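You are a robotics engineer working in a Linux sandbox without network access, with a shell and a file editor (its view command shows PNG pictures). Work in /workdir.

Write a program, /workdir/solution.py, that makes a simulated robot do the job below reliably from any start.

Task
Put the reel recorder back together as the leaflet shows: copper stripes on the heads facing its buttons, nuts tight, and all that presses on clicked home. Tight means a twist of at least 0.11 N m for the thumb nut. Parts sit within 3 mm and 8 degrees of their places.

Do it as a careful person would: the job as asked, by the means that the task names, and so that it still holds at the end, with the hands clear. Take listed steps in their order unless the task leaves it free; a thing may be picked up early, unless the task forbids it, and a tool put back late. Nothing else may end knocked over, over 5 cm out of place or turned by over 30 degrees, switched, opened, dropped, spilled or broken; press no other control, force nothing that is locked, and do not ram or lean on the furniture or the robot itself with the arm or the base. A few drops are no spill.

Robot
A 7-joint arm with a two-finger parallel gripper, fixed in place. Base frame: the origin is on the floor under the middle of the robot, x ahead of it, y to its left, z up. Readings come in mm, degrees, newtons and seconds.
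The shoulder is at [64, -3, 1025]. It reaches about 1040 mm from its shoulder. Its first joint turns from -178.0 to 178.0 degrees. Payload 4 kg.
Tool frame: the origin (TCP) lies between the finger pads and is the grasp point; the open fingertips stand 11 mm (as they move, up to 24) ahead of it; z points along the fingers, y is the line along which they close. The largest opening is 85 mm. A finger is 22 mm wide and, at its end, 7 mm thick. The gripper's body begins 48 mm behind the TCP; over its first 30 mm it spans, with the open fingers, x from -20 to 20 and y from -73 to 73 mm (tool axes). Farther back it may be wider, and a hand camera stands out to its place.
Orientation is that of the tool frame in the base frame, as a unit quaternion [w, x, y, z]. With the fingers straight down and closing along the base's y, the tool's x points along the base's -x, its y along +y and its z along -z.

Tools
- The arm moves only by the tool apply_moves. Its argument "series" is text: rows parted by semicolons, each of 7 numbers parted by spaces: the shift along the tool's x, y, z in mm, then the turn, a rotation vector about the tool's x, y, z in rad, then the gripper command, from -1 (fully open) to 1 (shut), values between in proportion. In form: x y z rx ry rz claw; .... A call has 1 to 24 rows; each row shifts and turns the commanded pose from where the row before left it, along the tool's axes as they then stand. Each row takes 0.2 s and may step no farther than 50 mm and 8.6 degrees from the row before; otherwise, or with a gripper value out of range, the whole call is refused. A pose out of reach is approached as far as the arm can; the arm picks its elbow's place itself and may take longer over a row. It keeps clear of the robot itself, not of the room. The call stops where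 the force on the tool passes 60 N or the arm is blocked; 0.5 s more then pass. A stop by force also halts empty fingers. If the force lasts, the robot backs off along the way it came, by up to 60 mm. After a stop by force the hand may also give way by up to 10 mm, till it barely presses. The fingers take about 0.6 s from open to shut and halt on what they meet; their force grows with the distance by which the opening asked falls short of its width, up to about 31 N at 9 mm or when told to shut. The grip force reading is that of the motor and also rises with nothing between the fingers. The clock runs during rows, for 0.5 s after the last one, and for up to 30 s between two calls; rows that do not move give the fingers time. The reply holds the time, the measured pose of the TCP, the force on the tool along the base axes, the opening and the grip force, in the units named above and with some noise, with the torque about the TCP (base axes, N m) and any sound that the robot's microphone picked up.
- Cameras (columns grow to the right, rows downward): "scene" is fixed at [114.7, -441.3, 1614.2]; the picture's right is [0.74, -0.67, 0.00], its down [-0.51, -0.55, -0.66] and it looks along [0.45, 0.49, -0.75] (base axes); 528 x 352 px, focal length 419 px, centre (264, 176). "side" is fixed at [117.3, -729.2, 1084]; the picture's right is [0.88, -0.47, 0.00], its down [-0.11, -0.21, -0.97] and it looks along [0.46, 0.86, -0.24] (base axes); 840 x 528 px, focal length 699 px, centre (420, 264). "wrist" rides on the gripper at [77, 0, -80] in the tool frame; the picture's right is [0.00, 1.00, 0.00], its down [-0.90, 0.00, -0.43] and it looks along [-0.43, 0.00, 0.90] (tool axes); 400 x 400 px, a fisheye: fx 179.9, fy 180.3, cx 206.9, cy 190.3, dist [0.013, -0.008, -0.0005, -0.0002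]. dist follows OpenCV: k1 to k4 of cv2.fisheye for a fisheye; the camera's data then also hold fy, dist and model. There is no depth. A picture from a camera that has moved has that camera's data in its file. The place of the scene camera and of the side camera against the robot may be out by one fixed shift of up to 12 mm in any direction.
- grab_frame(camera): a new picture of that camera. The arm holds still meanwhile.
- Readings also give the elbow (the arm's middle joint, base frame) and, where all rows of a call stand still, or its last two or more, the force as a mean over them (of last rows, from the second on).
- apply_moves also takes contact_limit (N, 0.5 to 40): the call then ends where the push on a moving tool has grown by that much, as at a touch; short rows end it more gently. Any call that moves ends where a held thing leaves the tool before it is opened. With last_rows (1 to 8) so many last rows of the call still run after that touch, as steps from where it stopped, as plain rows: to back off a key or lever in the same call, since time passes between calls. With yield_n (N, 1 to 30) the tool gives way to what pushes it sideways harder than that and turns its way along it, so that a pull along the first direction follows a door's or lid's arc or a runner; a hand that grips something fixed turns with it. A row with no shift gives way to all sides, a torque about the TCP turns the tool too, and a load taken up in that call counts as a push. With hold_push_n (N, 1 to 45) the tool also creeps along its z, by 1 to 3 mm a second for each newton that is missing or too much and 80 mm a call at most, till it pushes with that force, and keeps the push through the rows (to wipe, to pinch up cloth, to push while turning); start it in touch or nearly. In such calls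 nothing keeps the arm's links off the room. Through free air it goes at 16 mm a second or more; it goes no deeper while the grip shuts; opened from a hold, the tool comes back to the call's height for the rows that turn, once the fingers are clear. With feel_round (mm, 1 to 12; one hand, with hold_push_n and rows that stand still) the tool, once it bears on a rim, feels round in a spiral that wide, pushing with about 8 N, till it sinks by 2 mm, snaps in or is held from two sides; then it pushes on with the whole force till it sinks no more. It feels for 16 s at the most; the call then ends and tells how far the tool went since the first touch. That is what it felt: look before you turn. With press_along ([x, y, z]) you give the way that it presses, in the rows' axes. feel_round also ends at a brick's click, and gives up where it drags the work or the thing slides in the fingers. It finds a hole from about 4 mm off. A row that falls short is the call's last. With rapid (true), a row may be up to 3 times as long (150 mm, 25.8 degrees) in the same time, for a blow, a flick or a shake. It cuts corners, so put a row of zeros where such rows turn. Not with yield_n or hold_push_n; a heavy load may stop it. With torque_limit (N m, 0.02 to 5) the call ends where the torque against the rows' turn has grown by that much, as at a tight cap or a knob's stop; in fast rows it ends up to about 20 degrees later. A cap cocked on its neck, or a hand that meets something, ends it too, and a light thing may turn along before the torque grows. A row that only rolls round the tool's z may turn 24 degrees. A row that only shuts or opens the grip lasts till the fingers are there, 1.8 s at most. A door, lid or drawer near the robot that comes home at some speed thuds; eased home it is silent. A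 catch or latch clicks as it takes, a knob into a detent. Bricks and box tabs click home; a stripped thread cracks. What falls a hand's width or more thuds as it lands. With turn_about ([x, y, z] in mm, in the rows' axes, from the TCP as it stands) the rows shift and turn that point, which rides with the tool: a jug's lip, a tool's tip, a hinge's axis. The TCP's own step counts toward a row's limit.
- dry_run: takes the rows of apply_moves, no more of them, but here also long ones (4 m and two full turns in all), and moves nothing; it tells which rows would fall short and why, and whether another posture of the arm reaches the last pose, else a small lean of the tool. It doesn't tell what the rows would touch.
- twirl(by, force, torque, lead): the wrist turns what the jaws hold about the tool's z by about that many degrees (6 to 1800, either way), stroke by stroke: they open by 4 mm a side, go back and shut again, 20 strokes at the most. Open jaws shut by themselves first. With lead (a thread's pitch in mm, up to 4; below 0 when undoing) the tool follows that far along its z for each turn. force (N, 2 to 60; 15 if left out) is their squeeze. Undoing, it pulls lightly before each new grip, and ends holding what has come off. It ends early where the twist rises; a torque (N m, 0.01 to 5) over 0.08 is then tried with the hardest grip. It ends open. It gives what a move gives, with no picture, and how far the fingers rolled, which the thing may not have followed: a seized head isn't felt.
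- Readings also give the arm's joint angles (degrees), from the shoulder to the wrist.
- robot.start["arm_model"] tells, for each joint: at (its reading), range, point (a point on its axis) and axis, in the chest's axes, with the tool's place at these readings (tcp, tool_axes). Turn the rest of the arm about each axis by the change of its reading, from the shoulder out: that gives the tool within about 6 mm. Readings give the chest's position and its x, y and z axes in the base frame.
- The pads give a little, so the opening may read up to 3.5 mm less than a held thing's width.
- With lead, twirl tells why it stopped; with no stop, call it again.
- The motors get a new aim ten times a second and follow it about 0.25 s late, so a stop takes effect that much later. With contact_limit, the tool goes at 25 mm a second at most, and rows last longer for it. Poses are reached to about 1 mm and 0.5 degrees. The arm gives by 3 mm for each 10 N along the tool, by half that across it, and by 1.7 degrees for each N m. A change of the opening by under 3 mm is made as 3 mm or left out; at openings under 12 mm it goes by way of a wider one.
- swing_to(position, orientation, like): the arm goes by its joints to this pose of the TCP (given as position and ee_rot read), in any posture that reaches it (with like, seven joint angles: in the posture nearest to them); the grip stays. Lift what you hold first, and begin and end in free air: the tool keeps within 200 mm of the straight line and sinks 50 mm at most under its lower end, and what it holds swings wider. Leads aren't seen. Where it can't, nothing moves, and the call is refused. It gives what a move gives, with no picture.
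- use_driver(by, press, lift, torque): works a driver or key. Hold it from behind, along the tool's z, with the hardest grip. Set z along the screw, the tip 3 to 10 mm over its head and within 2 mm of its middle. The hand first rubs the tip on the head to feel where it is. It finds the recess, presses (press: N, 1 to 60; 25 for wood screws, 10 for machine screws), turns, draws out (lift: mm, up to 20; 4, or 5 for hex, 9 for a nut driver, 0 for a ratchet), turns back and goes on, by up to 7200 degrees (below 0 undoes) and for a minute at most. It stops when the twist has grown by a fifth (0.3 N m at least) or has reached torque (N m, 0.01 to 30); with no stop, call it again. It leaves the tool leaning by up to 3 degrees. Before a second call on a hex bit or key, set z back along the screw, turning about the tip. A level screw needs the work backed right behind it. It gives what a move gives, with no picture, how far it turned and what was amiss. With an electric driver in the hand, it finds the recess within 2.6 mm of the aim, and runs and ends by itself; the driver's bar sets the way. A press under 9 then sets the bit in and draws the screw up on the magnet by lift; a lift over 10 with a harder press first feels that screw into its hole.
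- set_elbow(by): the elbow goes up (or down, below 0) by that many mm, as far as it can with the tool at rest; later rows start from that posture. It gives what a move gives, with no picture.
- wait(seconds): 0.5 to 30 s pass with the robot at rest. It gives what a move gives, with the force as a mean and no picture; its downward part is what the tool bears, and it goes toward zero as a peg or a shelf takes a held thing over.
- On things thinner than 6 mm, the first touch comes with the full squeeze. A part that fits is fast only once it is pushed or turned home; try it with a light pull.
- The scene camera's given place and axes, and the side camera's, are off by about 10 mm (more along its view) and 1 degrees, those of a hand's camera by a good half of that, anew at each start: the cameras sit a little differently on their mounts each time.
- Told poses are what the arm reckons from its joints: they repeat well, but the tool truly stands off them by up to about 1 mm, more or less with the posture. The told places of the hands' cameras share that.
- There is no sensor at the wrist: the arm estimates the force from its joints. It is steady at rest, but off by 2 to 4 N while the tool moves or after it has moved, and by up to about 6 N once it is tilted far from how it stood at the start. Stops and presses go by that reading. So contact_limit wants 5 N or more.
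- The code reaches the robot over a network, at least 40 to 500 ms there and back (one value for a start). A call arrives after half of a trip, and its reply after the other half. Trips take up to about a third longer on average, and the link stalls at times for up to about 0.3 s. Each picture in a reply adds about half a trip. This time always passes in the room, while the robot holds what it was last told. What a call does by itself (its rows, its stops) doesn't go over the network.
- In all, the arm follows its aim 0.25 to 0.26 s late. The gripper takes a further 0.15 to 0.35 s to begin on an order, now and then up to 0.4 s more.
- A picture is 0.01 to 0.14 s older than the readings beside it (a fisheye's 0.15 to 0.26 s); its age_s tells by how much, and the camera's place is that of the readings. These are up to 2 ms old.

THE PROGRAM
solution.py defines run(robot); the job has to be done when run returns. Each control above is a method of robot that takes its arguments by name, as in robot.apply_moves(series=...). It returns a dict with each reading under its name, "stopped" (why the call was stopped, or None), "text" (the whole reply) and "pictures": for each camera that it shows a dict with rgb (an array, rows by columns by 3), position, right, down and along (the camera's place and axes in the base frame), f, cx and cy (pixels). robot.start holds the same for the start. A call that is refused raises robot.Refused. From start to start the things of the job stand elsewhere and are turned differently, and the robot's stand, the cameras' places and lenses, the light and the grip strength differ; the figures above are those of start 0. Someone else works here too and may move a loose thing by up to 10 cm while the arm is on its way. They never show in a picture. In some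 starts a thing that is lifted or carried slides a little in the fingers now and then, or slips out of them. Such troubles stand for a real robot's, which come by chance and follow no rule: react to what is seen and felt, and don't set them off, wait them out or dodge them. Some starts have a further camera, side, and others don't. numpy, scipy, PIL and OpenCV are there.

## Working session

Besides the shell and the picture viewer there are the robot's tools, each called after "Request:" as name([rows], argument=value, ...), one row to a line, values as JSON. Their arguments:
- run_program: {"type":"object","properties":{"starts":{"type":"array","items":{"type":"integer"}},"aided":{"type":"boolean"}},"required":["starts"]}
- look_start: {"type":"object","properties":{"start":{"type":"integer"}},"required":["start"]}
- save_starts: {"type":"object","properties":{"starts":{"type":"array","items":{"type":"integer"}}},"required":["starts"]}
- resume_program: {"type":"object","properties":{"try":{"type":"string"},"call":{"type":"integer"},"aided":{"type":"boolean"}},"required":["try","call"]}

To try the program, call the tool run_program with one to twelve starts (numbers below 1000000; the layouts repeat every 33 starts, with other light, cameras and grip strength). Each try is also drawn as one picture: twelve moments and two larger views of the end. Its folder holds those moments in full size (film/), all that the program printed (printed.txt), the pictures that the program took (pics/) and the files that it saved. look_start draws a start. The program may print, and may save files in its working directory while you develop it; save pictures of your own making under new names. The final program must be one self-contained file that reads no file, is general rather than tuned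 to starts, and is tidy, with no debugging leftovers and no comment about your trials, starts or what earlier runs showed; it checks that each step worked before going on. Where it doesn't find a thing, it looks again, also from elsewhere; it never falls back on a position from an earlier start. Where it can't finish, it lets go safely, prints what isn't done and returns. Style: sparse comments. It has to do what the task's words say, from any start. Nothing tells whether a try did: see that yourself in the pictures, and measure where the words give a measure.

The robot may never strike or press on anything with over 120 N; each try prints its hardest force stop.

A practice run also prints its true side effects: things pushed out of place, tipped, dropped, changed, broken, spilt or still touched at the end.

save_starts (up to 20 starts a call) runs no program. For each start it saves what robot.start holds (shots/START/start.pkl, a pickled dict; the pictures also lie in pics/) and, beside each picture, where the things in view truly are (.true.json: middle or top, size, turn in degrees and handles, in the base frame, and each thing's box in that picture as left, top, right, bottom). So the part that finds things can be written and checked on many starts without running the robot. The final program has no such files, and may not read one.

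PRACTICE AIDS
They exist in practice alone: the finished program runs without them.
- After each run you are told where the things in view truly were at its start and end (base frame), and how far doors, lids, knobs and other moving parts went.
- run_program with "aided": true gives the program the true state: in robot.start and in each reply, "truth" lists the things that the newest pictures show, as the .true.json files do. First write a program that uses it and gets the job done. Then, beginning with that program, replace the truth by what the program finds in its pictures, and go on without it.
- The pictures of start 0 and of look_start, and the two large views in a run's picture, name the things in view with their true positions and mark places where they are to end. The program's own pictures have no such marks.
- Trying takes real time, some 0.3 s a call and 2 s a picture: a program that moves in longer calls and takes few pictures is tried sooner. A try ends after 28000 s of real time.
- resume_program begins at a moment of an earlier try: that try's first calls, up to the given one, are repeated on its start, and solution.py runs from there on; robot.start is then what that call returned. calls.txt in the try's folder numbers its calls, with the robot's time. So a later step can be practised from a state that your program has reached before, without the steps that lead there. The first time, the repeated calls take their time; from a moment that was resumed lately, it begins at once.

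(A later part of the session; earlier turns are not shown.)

```bash
cd /workdir && wc -l src/*.py src_dev/*.py && cat build.sh
```

```text
  138 src/a_head.py
  200 src/b_view.py
  129 src/c_parts.py
  134 src/d_terrain.py
  189 src/e_arm.py
  232 src/f_seeing.py
  172 src/g_grasp.py
  145 src/h_job.py
   92 src/i_job.py
   24 src_dev/collect1.py
   39 src_dev/collect2.py
   19 src_dev/log.py
   19 src_dev/state.py
   22 src_dev/x1.py
 1554 total
#!/bin/bash
cd /workdir; cat src/*.py > sol.py
if [ -n "$1" ]; then cat sol.py src_dev/log.py src_dev/state.py src_dev/$1.py > solution.py; else cp sol.py solution.py; fi
python3 -c "import solution"
```

```bash
cd /workdir && cat src/a_head.py src/b_view.py
```

```text
"""Reassembles the reel recorder in the leaflet's order, guided by the wrist camera and by touch."""
from contextlib import suppress
from dataclasses import dataclass
from functools import lru_cache
from itertools import product

import cv2
import numpy as np
from scipy import ndimage
from scipy.optimize import least_squares, linear_sum_assignment
from scipy.spatial.transform import Rotation

UP = np.array([0.0, 0.0, 1.0])


class Trouble(Exception):
    """A step failed in a way that another attempt may get round."""


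class NoView(Trouble):
    """The camera cannot be brought to see a place."""


class Lost(Trouble):
    """A part is no longer at the place given."""


# ---------------------------------------------------------------- geometry

def turn(axis, degrees):
    return Rotation.from_euler(axis, degrees, degrees=True).as_matrix()


def spin(vector):
    return Rotation.from_rotvec(vector).as_matrix()


def unit(v):
    v = np.asarray(v, float)
    return v / (np.linalg.norm(v, axis=-1, keepdims=True) + 1e-15)


def wrap(degrees):
    return (degrees + 180) % 360 - 180


def bearing(v):
    return np.degrees(np.arctan2(v[1], v[0]))


def angle(a, b):
    return np.degrees(np.arccos(np.clip(unit(a) @ unit(b), -1, 1)))


def level(degrees):
    return np.array([np.cos(np.radians(degrees)), np.sin(np.radians(degrees)), 0.0])


def align(a, b):
    """The smallest rotation that takes direction a to direction b."""
    return spin(unit(np.cross(a, np.add(b, (3e-7, 2e-7, 1e-7)))) * np.radians(angle(a, b)))


def hand(heading, pitch=0.0, roll=0.0):
    """Fingers down with the camera toward heading; pitch swings the fingers to the camera's side."""
    return turn('z', heading) @ np.diag([1.0, -1.0, -1.0]) @ turn('y', pitch) @ turn('x', roll)


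@dataclass
class Pose:
    p: np.ndarray
    R: np.ndarray

    def __matmul__(self, other):
        if isinstance(other, Pose):
            return Pose(self.p + self.R @ other.p, self.R @ other.R)
        return np.asarray(other, float) @ self.R.T + self.p

    @property
    def inverse(self):
        return Pose(-self.R.T @ self.p, self.R.T)

    @property
    def yaw(self):
        return bearing(self.R[:, 0])

    @property
    def tilt(self):
        return angle(self.R[:, 2], UP)

    def shifted(self, by):
        return Pose(self.p + by, self.R)


def flat(x, y, z, yaw):
    return Pose(np.array([x, y, z], float), turn('z', yaw))


# ---------------------------------------------------------------- the gripper

def tip_ahead(opening):
    return np.sqrt(57.15 ** 2 - (opening / 2 - 5.2) ** 2) - 32.5


def tube(sections, step):
    """Points on the outside of a body given by its sections (x0, x1, y0, y1, z)."""
    x0, x1, y0, y1, z = sections[0]
    points = [(x, y, z) for x in np.arange(x0, x1, step) for y in np.arange(y0, y1, step)]
    for a, b in zip(np.array(sections[:-1], float), np.array(sections[1:], float)):
        for x0, x1, y0, y1, z in np.linspace(a, b, int(abs(b - a).max() / step) + 2):
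            xs = np.linspace(x0, x1, int(abs(x1 - x0) / step) + 2)
            ys = np.linspace(y0, y1, int(abs(y1 - y0) / step) + 2)
            points += [(x, y, z) for x in xs for y in (y0, y1)] + [(x, y, z) for x in (x0, x1) for y in ys]
    return np.array(points)


@lru_cache(None)
def gripper_pieces(opening):
    """The gripper as convex point sets in the tool frame; the camera sees the first seven."""
    w, tip = opening / 2, tip_ahead(opening)
    knuckle, crank = w + 30, (54 + 0.42 * w, -66 - 0.5 * w)
    finger = [tube([(-11, 11, w, w + 7.5, tip), (-11, 11, w, w + 7.5, tip - 6)], 4),
              tube([(-11, 11, w, w + 13.5, tip - 6), (-11, 11, w, w + 13.5, tip - 36)], 4),
              tube([(-14, 14, w, w + 16, tip - 36), (-15, 15, w - 3, knuckle, tip - 43),
                    (-19, 19, 0, crank[0] + 2, crank[1])], 7)]
    return finger + [piece * [1, -1, 1] for piece in finger] + [
        tube([(-20, 20, -25, 25, -48), (-20, 20, -45, 45, -80)], 10),
        tube([(-56, 96, -20, 20, -79), (-56, 96, -20, 20, -115)], 10),
        tube([(-38, 38, -45, 45, -98), (-46, 82, -46, 46, -140), (-46, 82, -46, 46, -200),
              (-46, 46, -46, 46, -210), (-46, 46, -46, 46, -340)], 18)]


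@lru_cache(None)
def gripper_points(opening):
    """Points of the fingers, and points of all the rest."""
    pieces = gripper_pieces(opening)
    return np.vstack([pieces[i] for i in (0, 1, 3, 4)]), np.vstack([pieces[i] for i in (2, 5, 6, 7, 8)])


# ---------------------------------------------------------------- the camera

def sample(image, pixels, outside=0.0):
    """Bilinear values of an image at pixel positions (..., 2)."""
    q = np.asarray(pixels, np.float32)
    rows = q.reshape(-1, q.shape[-2], 2)
    values = [cv2.remap(image, rows[i:i + 30000], None, cv2.INTER_LINEAR, borderValue=(outside,) * 4)
              for i in range(0, len(rows), 30000)]
    return np.concatenate(values).reshape(q.shape[:-1] + image.shape[2:])


def told_pose(picture):
    axes = np.array([picture['right'], picture['down'], picture['along']], float).T
    return Pose(np.array(picture['position'], float), Rotation.from_matrix(axes).as_matrix())


class View:
    """A wrist picture. error corrects the told camera: shift (3), turn (3), focal length, centre (2), distortion."""

    def __init__(self, picture, mount, opening, error):
        self.picture, self.opening = picture, opening
        self.rgb = np.asarray(picture['rgb'], np.float32)
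        self.told = told_pose(picture)
        self.tool = self.told @ mount.inverse
        self.correct(error)
        self.mask_gripper(3 if error.any() else 14)

    def correct(self, error):
        picture = self.picture
        self.camera = self.told @ Pose(error[:3], spin(error[3:6] / 100))
        self.focal = np.array([picture['f'], picture.get('fy', picture['f'])]) * (1 + error[6] / 100)
        self.centre = np.array([picture['cx'], picture['cy']]) + error[7:9]
        self.dist = np.array(picture['dist'], float) + [error[9] / 100, 0, 0, 0]

    def project(self, points):
        q = (np.asarray(points, float) - self.camera.p) @ self.camera.R
        r = np.hypot(q[..., 0], q[..., 1]) + 1e-9
        theta = np.arctan2(r, q[..., 2])
        t, k = np.minimum(theta, 1.4) ** 2, self.dist
        bent = theta * (1 + t * (k[0] + t * (k[1] + t * (k[2] + t * k[3]))))
        return self.centre + self.focal * q[..., :2] * (bent / r)[..., None]

    def mask_gripper(self, margin):
        free = (ndimage.grey_closing(self.rgb.max(2), 5) > 8).astype(np.uint8)
        circle = np.zeros_like(free)
        cv2.circle(circle, tuple(int(c) for c in self.centre), min(free.shape) // 2 - 2, 1, -1)
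        free &= circle
        for piece in gripper_pieces(round(self.opening))[:7]:
            cv2.fillConvexPoly(free, cv2.convexHull(np.round(self.project(self.tool @ piece)).astype(np.int32)), 0)
        disc = cv2.getStructuringElement(cv2.MORPH_ELLIPSE, (2 * margin + 1,) * 2)
        self.free = cv2.erode(free, disc).astype(np.float32)

    def lookup(self, points):
        """Colours at points in space, and how far they are unhidden by the gripper."""
        pixels = self.project(points)
        return sample(self.rgb, pixels), sample(self.free, pixels)


def plan_grid(frame, half, step, height=0.0):
    """A grid of points on a plane; rows run along the frame's y, columns along its x."""
    x, y = np.meshgrid(*[np.arange(-h, h + step / 2, step) for h in half])
    return frame @ np.stack([x, y, np.full_like(x, height)], -1)


# ---------------------------------------------------------------- deck and board

# Deck frame: origin in the middle of the top plate, x to the right of one who faces the buttons.
DECK_HEIGHT, DECK_HALF, PLATE_HALF = 75.0, (150.0, 117.5), (145.0, 112.5)
BOARD_HEIGHT, BOARD_HALF, MAT_HALF = 9.0, (460.0, 180.0), (452.0, 172.0)
RED_SQUARE, GREEN_SQUARE = (-25.5, 1.5, -112.5, -85.7), (12.5, 39.5, -112.5, -85.7)
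BLACK_SEAT, GREY_SEAT = (-44, -22, -60.1, -40.1), (-8, 14, -60.1, -40.1)


def outline(box, step, inward, sides='lrfb'):
    """Rows (x, y, outward x, outward y, r, g, b) round a rectangle; inward weighs the colours that rise inside."""
    x0, x1, y0, y1 = box
    xs, ys = [np.linspace(a + 3, b - 3, int((b - a) / step)) for a, b in ((x0, x1), (y0, y1))]
    rows = {'l': [(x0, y, -1, 0) for y in ys], 'r': [(x1, y, 1, 0) for y in ys],
            'f': [(x, y0, 0, -1) for x in xs], 'b': [(x, y1, 0, 1) for x in xs]}
    return np.array([row + inward for side in sides for row in rows[side]], float)


def centred(half):
    return -half[0], half[0], -half[1], half[1]


DECK_EDGES = np.vstack([outline(centred(PLATE_HALF), 6, (0.5, 0.3, 0.2)),
                        outline(RED_SQUARE, 3, (0, -0.6, -0.4), 'lrb'), outline(GREEN_SQUARE, 3, (-0.6, 0, -0.4), 'lrb'),
                        outline(BLACK_SEAT, 3, (-0.3, -0.4, -0.3), 'rfb'), outline(GREY_SEAT, 3, (-0.5, -0.5, 0), 'lfb')])
BOARD_EDGES = outline(centred(MAT_HALF), 10, (-0.9, 0.1, 0.2))


def find_edges(view, frame, edges, span):
    """Where the edges show, within span pixels of their expected places: points, pixels, normals."""
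    local = np.c_[edges[:, :2], np.zeros(len(edges))]
    outward = np.c_[edges[:, 2:4], np.zeros(len(edges))]
    start = view.project(frame @ local)
    along = unit(view.project(frame @ (local + np.cross(outward, UP))) - start)
    normal = along[:, ::-1] * [1, -1]
    normal *= np.sign(((view.project(frame @ (local + outward)) - start) * normal).sum(1))[:, None]
    steps = np.arange(-span - 1, span + 1.01, 0.25)
    pixels = start[:, None] + steps[None, :, None] * normal[:, None]
    profile = (sample(view.rgb, pixels) * edges[:, None, 4:]).sum(2)
    fall = -ndimage.gaussian_filter1d(profile, 3, axis=1, order=1, mode='nearest')
    best = fall.argmax(1).clip(1, len(steps) - 2)
    a, b, c = [fall[np.arange(len(edges)), best + i] for i in (-1, 0, 1)]
    offset = steps[best] + 0.125 * (a - c) / np.minimum(a - 2 * b + c, -1e-6)
    good = (abs(offset) < span) & (b > 0.7) & (sample(view.free, pixels).min(1) > 0.5)
    return local[good], (start + offset[:, None] * normal)[good], normal[good]


def fit_outline(views, frame, edges, spans, error=None, free_height=False, near=None):
    """Fits a flat frame to its edges, and the camera's error too where one is given.

    Returns the frame, the error and the number of edge points that agree."""
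    x = np.r_[frame.p, frame.yaw, np.zeros(10) if error is None else error]
    free = np.array([True, True, free_height, True] + [error is not None] * 10)
    slack = np.array([1e3, 1e3, 1e3, 1e3, 6, 6, 12, 1.5, 1.5, 1.5, 1, 2, 2, 1])[free]
    prior = np.r_[x[:4], np.zeros(10)][free]

    def apply(values):
        x[free] = values
        if error is not None:
            for view in views:
                view.correct(x[4:])
        return flat(*x[:4])

    def misfit(values, found):
        now = apply(values)
        return [((view.project(now @ local) - pixels) * normal).sum(1)
                for view, (local, pixels, normal) in zip(views, found)]

    for span in spans:
        found = [find_edges(view, flat(*x[:4]), edges, span) for view in views]
        local = np.vstack([f[0] for f in found])
        weight = 1 if near is None else 1 / np.hypot(1, np.linalg.norm(local[:, :2] - near, axis=1) / 100)
        values = least_squares(lambda v: np.r_[np.concatenate(misfit(v, found)) * weight, (v - prior) / slack],
                               x[free], loss='cauchy', f_scale=max(0.25, span / 8)).x
        agree = int((abs(np.concatenate(misfit(values, found))) < 0.7).sum())
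    return flat(*x[:4]), x[4:].copy(), agree


def overhead(views, frame, half, step):
    """The views merged into one picture of a plane."""
    grid = plan_grid(frame, half, step)
    total, weight = 0.0, 1e-6
    for view in views:
        rgb, free = view.lookup(grid)
        total, weight = total + rgb * free[..., None], weight + free[..., None]
    return (total / weight).astype(np.float32)


def match_pattern(image, paint, half, step, yaws):
    """The best place of a painted pattern in an overhead picture: score, x, y (from its middle), yaw."""
    best = (-np.inf, 0, 0, 0)
    for yaw in yaws:
        grid = plan_grid(flat(0, 0, 0, -yaw), (half, half), step)
        pattern = paint(grid[..., 0], grid[..., 1]).astype(np.float32)
        _, score, _, (column, row) = cv2.minMaxLoc(cv2.matchTemplate(image, pattern, cv2.TM_CCORR))
        offset = (np.array(pattern.shape[:2]) - image.shape[:2]) / 2 + (row, column)
        best = max(best, (score, offset[1] * step, offset[0] * step, yaw))
    return best


def inside(x, y, box, margin=0.0):
    return (x > box[0] - margin) & (x < box[1] + margin) & (y > box[2] - margin) & (y < box[3] + margin)


def paint_board(x, y):
    green = inside(x, y, centred(MAT_HALF))
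    return np.where(green, 1.0, -3.0 * inside(x, y, centred(MAT_HALF), 25))


def paint_deck(x, y):
    plate = inside(x, y, centred(PLATE_HALF))
    red, green = inside(x, y, RED_SQUARE), inside(x, y, GREEN_SQUARE)
    cream = np.where(plate & ~red & ~green, 1.0, -3.0 * inside(x, y, centred(PLATE_HALF), 12))
    return np.dstack([cream, 12.0 * (red * 1.0 - green)])


def spot_board(views, middle):
    """A first guess of the board's frame in wide views; its y axis points away from the robot."""
    frame = Pose(middle, np.eye(3))
    red, green, blue = np.moveaxis(overhead(views, frame, (950, 1100), 6) + 8, -1, 0)
    greenness = np.clip((green / np.maximum(red, blue) - 1.08) * 10, -0.5, 1).astype(np.float32)
    _, x, y, yaw = match_pattern(greenness, paint_board, 522, 6, np.arange(-180, 0, 2.0))
    return flat(middle[0] + x, middle[1] + y, middle[2], yaw)


def spot_deck(views, board):
    """A first guess of the deck's frame."""
    frame = board.shifted(UP * DECK_HEIGHT)
    image = overhead(views, frame, (600, 330), 3)
    red, green, blue = np.moveaxis(image + 8, -1, 0)
    bright = image.min(2) / np.percentile(image.min(2), 95)
    features = np.dstack([np.clip(bright * 4 - 2.2, -1, 1), np.clip(np.log(red / green) * 2, -1, 1)])
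    _, x, y, yaw = match_pattern(features.astype(np.float32), paint_deck, 201, 3, np.arange(0, 360, 3.0))
    return frame @ flat(x, y, 0, yaw)
```

```bash
cd /workdir && cat src/c_parts.py src/d_terrain.py
```

```text
# ---------------------------------------------------------------- the parts

# A colour is (log red/green, log blue/green, log brightness), with the mat's brightness as zero.
MAT, TABLE, BORDER, PLATE, WALL, ROOM, PRINT = range(7)
BACKDROPS = np.array([(-0.2, -0.24, 0.0), (0.21, -0.42, 0.25), (0.14, -0.33, 0.39),
                      (0.0, -0.15, 0.62), (-0.4, 0.05, -0.55), (0.0, -0.1, 0.2), (0.0, -0.15, 0.3)], np.float32)
# Mean colour and its spread where a surface faces the light, then where it is turned away.
MATERIALS = {
    'black': [(0.02, -0.06, -0.48), (0.04, 0.045, 0.18), (0.0, -0.2, -0.9), (0.12, 0.09, 0.33)],
    'rubber': [(0.03, -0.1, -0.78), (0.06, 0.09, 0.2), (-0.03, -0.18, -1.25), (0.11, 0.1, 0.36)],
    'grey': [(-0.01, -0.03, 0.08), (0.03, 0.035, 0.14), (-0.03, -0.09, -0.55), (0.05, 0.05, 0.25)],
    'cream': [(0.07, -0.25, 0.55), (0.03, 0.04, 0.13), (0.06, -0.29, 0.0), (0.055, 0.04, 0.22)],
    'teal': [(-0.2, 0.0, 0.05), (0.06, 0.035, 0.17), (-0.24, -0.06, -0.44), (0.08, 0.07, 0.24)],
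    'red': [(0.83, -0.09, -0.1), (0.23, 0.05, 0.27), (0.75, -0.2, -0.55), (0.3, 0.08, 0.28)],
    'green': [(-0.42, -0.41, -0.16), (0.085, 0.06, 0.16), (-0.43, -0.45, -0.65), (0.12, 0.08, 0.27)],
    'stripe': [(0.0, -0.05, 0.59), (0.05, 0.035, 0.26), (0.0, -0.1, 0.3), (0.1, 0.1, 0.3)],
    'hole': [(0.15, -0.6, -1.3), (0.18, 0.55, 0.5), (0.15, -0.5, -1.2), (0.2, 0.5, 0.45)],
    'chrome': [(0.01, -0.05, 0.66), (0.03, 0.035, 0.3), (-0.06, -0.23, -0.2), (0.2, 0.11, 0.32)],
    'brass': [(0.24, -0.97, 0.05), (0.06, 0.22, 0.35), (0.25, -1.05, -0.55), (0.11, 0.42, 0.42)],
    'copper': [(0.4, -0.55, 0.1), (0.12, 0.2, 0.3), (0.25, -0.62, -0.62), (0.17, 0.2, 0.25)],
}
METALS = ('chrome', 'brass', 'copper')


@dataclass(eq=False)
class Kind:
    """A sort of part: a cylinder or a box with round edges, its origin in the middle, z toward its top."""
    name: str
    size: tuple
    round: bool
    edge: float
    paint: object
    symmetry: int = 0
    two_faced: bool = False

    def __post_init__(self):
        self.half = np.array(self.size) / 2
        self.radius = np.linalg.norm(self.half[::2] if self.round else self.half)
        self.body = self.paint(0, self.half[1], 0, self.half[1])

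    @lru_cache(None)
    def surface(self, count):
        """Even samples of the outside: points, normals, materials, and the area of each."""
        (a, b, c), faces = self.half, []
        total = 2 * np.pi * a * (a + 2 * c) if self.round else 8 * (a * b + b * c + a * c)

        def lattice(area):
            i = np.arange(int(count * area / total)) + 0.5
            return i / len(i), i * 0.6180339887 % 1

        if self.round:
            s, t = lattice(4 * np.pi * a * c)
            faces.append(np.c_[a * np.cos(2 * np.pi * t), a * np.sin(2 * np.pi * t), c * (2 * s - 1)])
            s, t = lattice(np.pi * a * a)
            disc = a * np.sqrt(s)[:, None] * np.c_[np.cos(2 * np.pi * t), np.sin(2 * np.pi * t)]
            faces += [np.c_[disc, np.full(len(disc), z)] for z in (c, -c)]
        else:
            for axis, side in product(range(3), (1, -1)):
                s, t = lattice(4 * a * b * c / self.half[axis])
                faces.append(np.insert(np.c_[2 * s - 1, 2 * t - 1], axis, side, axis=1) * self.half)
        points = np.vstack(faces)
        core = np.clip(points, self.edge - self.half, self.half - self.edge)
        if self.round:
            core[:, :2] = unit(points[:, :2]) * np.minimum(np.hypot(*points[:, :2].T), a - self.edge)[:, None]
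        normals = unit(points - core)
        points = core + normals * self.edge
        materials = np.array([self.paint(x, y, z, np.hypot(x, y)) for x, y, z in points])
        solid = materials != ''
        return points[solid].astype(np.float32), normals[solid].astype(np.float32), materials[solid], total / count

    @property
    def cloud(self):
        return self.surface(int(self.radius ** 2 * 3))[0]

    def like(self, pose, other):
        """Of all poses that look the same, the one turned most like the other."""
        if self.symmetry:
            turns = [pose.R @ turn('z', yaw) for yaw in range(0, 360, 360 // self.symmetry)]
            return Pose(pose.p, max(turns, key=lambda R: (R * other.R).sum()))
        top = pose.R[:, 2] * (-1 if self.two_faced and pose.R[:, 2] @ other.R[:, 2] < 0 else 1)
        return Pose(pose.p, align(other.R[:, 2], top) @ other.R)


def paint_head(body):
    return lambda x, y, z, r: 'copper' if abs(x) < 3.2 and y < -3.5 and z > -6 else body


def paint_reel(flange):
    return lambda x, y, z, r: 'hole' if r < 4.2 else '' if 23 < r < 52 and abs(x) > r / 2 else flange


ERASE_HEAD = Kind('erase head', (20, 18, 20), False, 2.5, paint_head('black'), 1)
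PLAY_HEAD = Kind('play head', (20, 18, 20), False, 2.5, paint_head('chrome'), 1)
COVER = Kind('head cover', (78, 36, 26), False, 2.5,
             lambda x, y, z, r: 'stripe' if abs(x) < 31 and abs(y) < 3 and z > 0 else 'teal', 2)
GUIDE = Kind('guide roller', (18, 18, 12), True, 0.5, lambda x, y, z, r: 'hole' if r < 3.2 else 'brass', 0, True)
PINCH = Kind('pinch roller', (24, 24, 12), True, 1.0,
             lambda x, y, z, r: 'hole' if r < 3.2 else 'brass' if r < 5.8 else 'rubber', 0, True)
NUT = Kind('thumb nut', (22, 22, 12), True, 1.0, lambda x, y, z, r: 'hole' if r < 3.2 and z < 0 else 'chrome')
REEL_TABLE = Kind('reel table', (46, 46, 10), True, 0.8, lambda x, y, z, r: 'hole' if r < 4.2 else 'black', 0, True)
FULL_REEL = Kind('full reel', (127, 127, 12), True, 0.3, paint_reel('red'), 2)
EMPTY_REEL = Kind('empty reel', (127, 127, 12), True, 0.3, paint_reel('chrome'), 2)
KEEPER = Kind('reel keeper', (20, 20, 20), True, 1.5, lambda x, y, z, r: 'hole' if r < 4.2 and z < 0 else 'grey')
RED_CAP = Kind('red cap', (23, 23, 14), False, 2.5, lambda x, y, z, r: 'hole' if r < 5 and z < 0 else 'red', 4)
GREEN_CAP = Kind('green cap', (23, 23, 14), False, 2.5, lambda x, y, z, r: 'hole' if r < 5 and z < 0 else 'green', 4)
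KNOB = Kind('knob', (24, 24, 17), True, 1.5,
            lambda x, y, z, r: 'brass' if r < 8 and z > 0 else 'hole' if r < 3.2 else 'cream')
STAND = Kind("reel's stand", (44, 44, 12), True, 0.5, lambda x, y, z, r: 'black')

# The leaflet's order: the part, and the place of its foot in the deck's frame.
STEPS = [(ERASE_HEAD, (-33, -50, 0)), (PLAY_HEAD, (3, -50, 0)), (COVER, (-15, -50, 0)),
         (GUIDE, (-115, -43, 4)), (GUIDE, (115, -43, 4)), (PINCH, (60, -60, 4)),
         (NUT, (-115, -43, 16)), (NUT, (115, -43, 16)), (NUT, (60, -60, 16)),
         (REEL_TABLE, (-70, 45, 0)), (REEL_TABLE, (70, 45, 0)), (FULL_REEL, (-70, 45, 10)), (EMPTY_REEL, (70, 45, 10)),
         (KEEPER, (-70, 45, 22)), (KEEPER, (70, 45, 22)), (RED_CAP, (-12, -99, 0)), (GREEN_CAP, (26, -99, 0)),
         (KNOB, (-118, -95, 0)), (KNOB, (-73, -95, 0))]


@dataclass(eq=False)
class Part:
    kind: Kind
    pose: Pose
    score: float = 0.0
    match: float = 0.0

    @property
    def cloud(self):
        return self.pose @ self.kind.cloud

# ---------------------------------------------------------------- obstacles

TABLE_BOX, LEAFLET_BOX, LEAFLET_SLOPE = (-595, 595, -206, 520), (-213, 213, 0, 195), np.tan(np.radians(60))
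POSTS = [(-70, 45, 4, 36), (70, 45, 4, 36), (-115, -43, 6, 25), (115, -43, 6, 25), (60, -60, 6, 25), (60, -40, 3, 18),
         (-118, -95, 3, 10), (-73, -95, 3, 10), (-12, -99, 6, 8), (26, -99, 6, 8), (-33, -50, 5, 8), (3, -50, 7, 8)]
PEDESTAL = 12.0
RAILS = [(-51, -48, -65, -35), (18, 21, -65, -35)]


class Terrain:
    """The height of everything on the table, per millimetre of the board's frame."""
    HALF = np.array([820, 560])

    def __init__(self, board, deck, leaflet=None):
        self.board, self.deck, self.leaflet = board, deck, leaflet
        grid = plan_grid(board, self.HALF, 1.0)
        x, y, _ = np.moveaxis(board.inverse @ grid, -1, 0)
        u, v, _ = np.moveaxis(deck.inverse @ grid, -1, 0)
        self.ground = np.where(inside(x, y, centred(BOARD_HALF)), 0, -BOARD_HEIGHT).astype(np.float32)
        self.ground[inside(u, v, centred(DECK_HALF))] = DECK_HEIGHT
        self.fixed = self.ground.copy()
        for pu, pv, radius, height in POSTS:
            self.fixed[(abs(u - pu) < radius) & (abs(v - pv) < radius)] = DECK_HEIGHT + height
        for rail in RAILS:
            self.fixed[inside(u, v, rail)] = DECK_HEIGHT + 10
        if leaflet:
            across, back, _ = np.moveaxis(leaflet.inverse @ grid, -1, 0)
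            stand = inside(across, back, LEAFLET_BOX, 8)
            self.fixed[stand] = (back[stand] + 8) * LEAFLET_SLOPE
        self.fixed[(abs(x) > TABLE_BOX[1] + 110) & (y > TABLE_BOX[2])] = 1000
        self.place([])

    def cells(self, points):
        local = self.board.inverse @ points
        column, row = np.moveaxis(np.clip(np.round(local[..., :2] + self.HALF), 0, 2 * self.HALF).astype(int), -1, 0)
        return (row, column), local[..., 2]

    def place(self, clouds, blanket=0):
        """Makes these point clouds the loose obstacles, and a blanket of that height over all the ground."""
        loose = self.ground + blanket
        for cloud in clouds:
            np.maximum.at(loose, *self.cells(cloud))
        self.heights = np.maximum(self.fixed, cv2.morphologyEx(loose, cv2.MORPH_CLOSE, np.ones((5, 5), np.uint8)))
        self.widened = {}

    def gap(self, points, margin):
        """The least height of the points over whatever lies within margin of them."""
        if margin not in self.widened:
            disc = cv2.getStructuringElement(cv2.MORPH_ELLIPSE, (2 * margin + 1,) * 2)
            self.widened[margin] = cv2.dilate(self.heights, disc)
        cells, z = self.cells(points)
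        return (z - self.widened[margin][cells]).min(-1)

    def ground_at(self, point):
        return self.board.p[2] + self.ground[self.cells(point)[0]]

    def uneven(self, point, radius):
        return np.ptp(self.ground_at(point + radius * np.array([level(a) for a in range(0, 360, 20)]))) > 0

    def settle(self, kind, places, turns, leaning):
        """Lowers parts onto the ground, and tells by how many millimetres each is from a true rest."""
        points = kind.surface(300 if leaning else 100)[0] @ turns.transpose(0, 2, 1)
        under = self.ground[self.cells(places[:, None] + points * [0.92, 0.92, 1])[0]]
        resting, depth = (under - points[..., 2]).max(1), -points[..., 2].min(1)
        if leaning:
            places[:, 2] = self.board.p[2] + resting
            on_step = np.where(under > under.min(1, keepdims=True), under - points[..., 2], -99).max(1)
            return np.maximum(abs(on_step - under.min(1) - depth) - 1, 0)
        places[:, 2] = self.board.p[2] + self.ground[self.cells(places)[0]] + depth
        return resting + self.board.p[2] - places[:, 2]

    def backdrop(self, eye, rays):
        """What the rays would meet with no part on the table."""
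        def meets(frame, height, box):
            start, along = frame.inverse @ eye, rays @ frame.R
            far = (height - start[2]) / np.minimum(along[..., 2], -1e-6)
            return inside(start[0] + far * along[..., 0], start[1] + far * along[..., 1], box) & (far > 0)

        behind = np.full(rays.shape[:-1], ROOM)
        behind[meets(self.board, -BOARD_HEIGHT, TABLE_BOX)] = TABLE
        for height in range(0, 200 if self.leaflet else 0, 12):
            behind[meets(self.leaflet, height, np.add(LEAFLET_BOX, (-12, 12, height / LEAFLET_SLOPE - 8, 10)))] = PRINT
        behind[meets(self.board, 0, centred(BOARD_HALF))] = BORDER
        behind[meets(self.board, 0, centred(MAT_HALF))] = MAT
        for depth in np.linspace(0, DECK_HEIGHT, 6):
            behind[meets(self.deck, -depth, centred(DECK_HALF))] = WALL
        behind[meets(self.deck, 0, centred(PLATE_HALF))] = PLATE
        if (behind == PLATE).any():
            for box in (RED_SQUARE, GREEN_SQUARE, BLACK_SEAT, GREY_SEAT):
                behind[meets(self.deck, 0, np.add(box, (-1, 1, -1, 1)))] = PRINT
        return behind

    @lru_cache(64)
    def tint(self, view):
        """A view's exposure and colour cast, from the surfaces of known colour."""
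        rays = plan_grid(Pose(np.zeros(3), view.camera.R), (1.2, 1.2), 0.03, 1)
        behind = self.backdrop(view.camera.p, rays)
        rgb, free = view.lookup(view.camera.p + rays)
        known = (free > 0.5) & (behind < WALL)
        return np.median((tones(rgb) - BACKDROPS[behind])[known], 0) if known.sum() > 50 else np.array([0, 0, 4.6])

    def tool_gap(self, tool, opening, margin):
        fingers, body = gripper_points(round(opening))
        low = self.gap(tool @ fingers, margin)
        return low if low < 0 else min(low, self.gap(tool @ body, max(margin, 5)) - 3)

    def shows(self, eye, point):
        """Whether neither the deck nor the leaflet stands between."""
        cells, z = self.cells(point + (eye - point) * np.linspace(0.08, 1, 60)[:, None])
        return (z > self.fixed[cells]).all()

    def in_sight(self, eye, point):
        return self.gap(point + unit(eye - point) * np.arange(22, 130, 4.0)[:, None], 3) > 0



def paint_leaflet(x, y):
    foot = inside(x, y, (*LEAFLET_BOX[:2], 0, 45))
    return np.where(foot, 1.0, -1.0 * inside(x, y, (LEAFLET_BOX[0] - 30, LEAFLET_BOX[1] + 30, -30, 45)))


def spot_leaflet(views, terrain):
    """The frame of the leaflet's lower edge: where no view sees bare table behind the board."""
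    frame = terrain.board @ flat(0, 250, -BOARD_HEIGHT, 0)
    grid = plan_grid(frame, (540, 345), 3)
    wood = np.full(grid.shape[:2], np.nan)
    for view in views:
        rgb, free = view.lookup(grid)
        blue = (tones(rgb) - terrain.tint(view))[..., 1]
        seen = (free > 0.5) & (terrain.backdrop(view.camera.p, grid - view.camera.p) == TABLE)
        wood = np.fmax(wood, np.where(seen, np.clip((-0.28 - blue) * 12, -1, 1), np.nan))
    _, x, y, yaw = match_pattern(np.nan_to_num(-wood).astype(np.float32), paint_leaflet, 255, 3, np.arange(-20, 21.0))
    return frame @ flat(x, y, 0, yaw)
```

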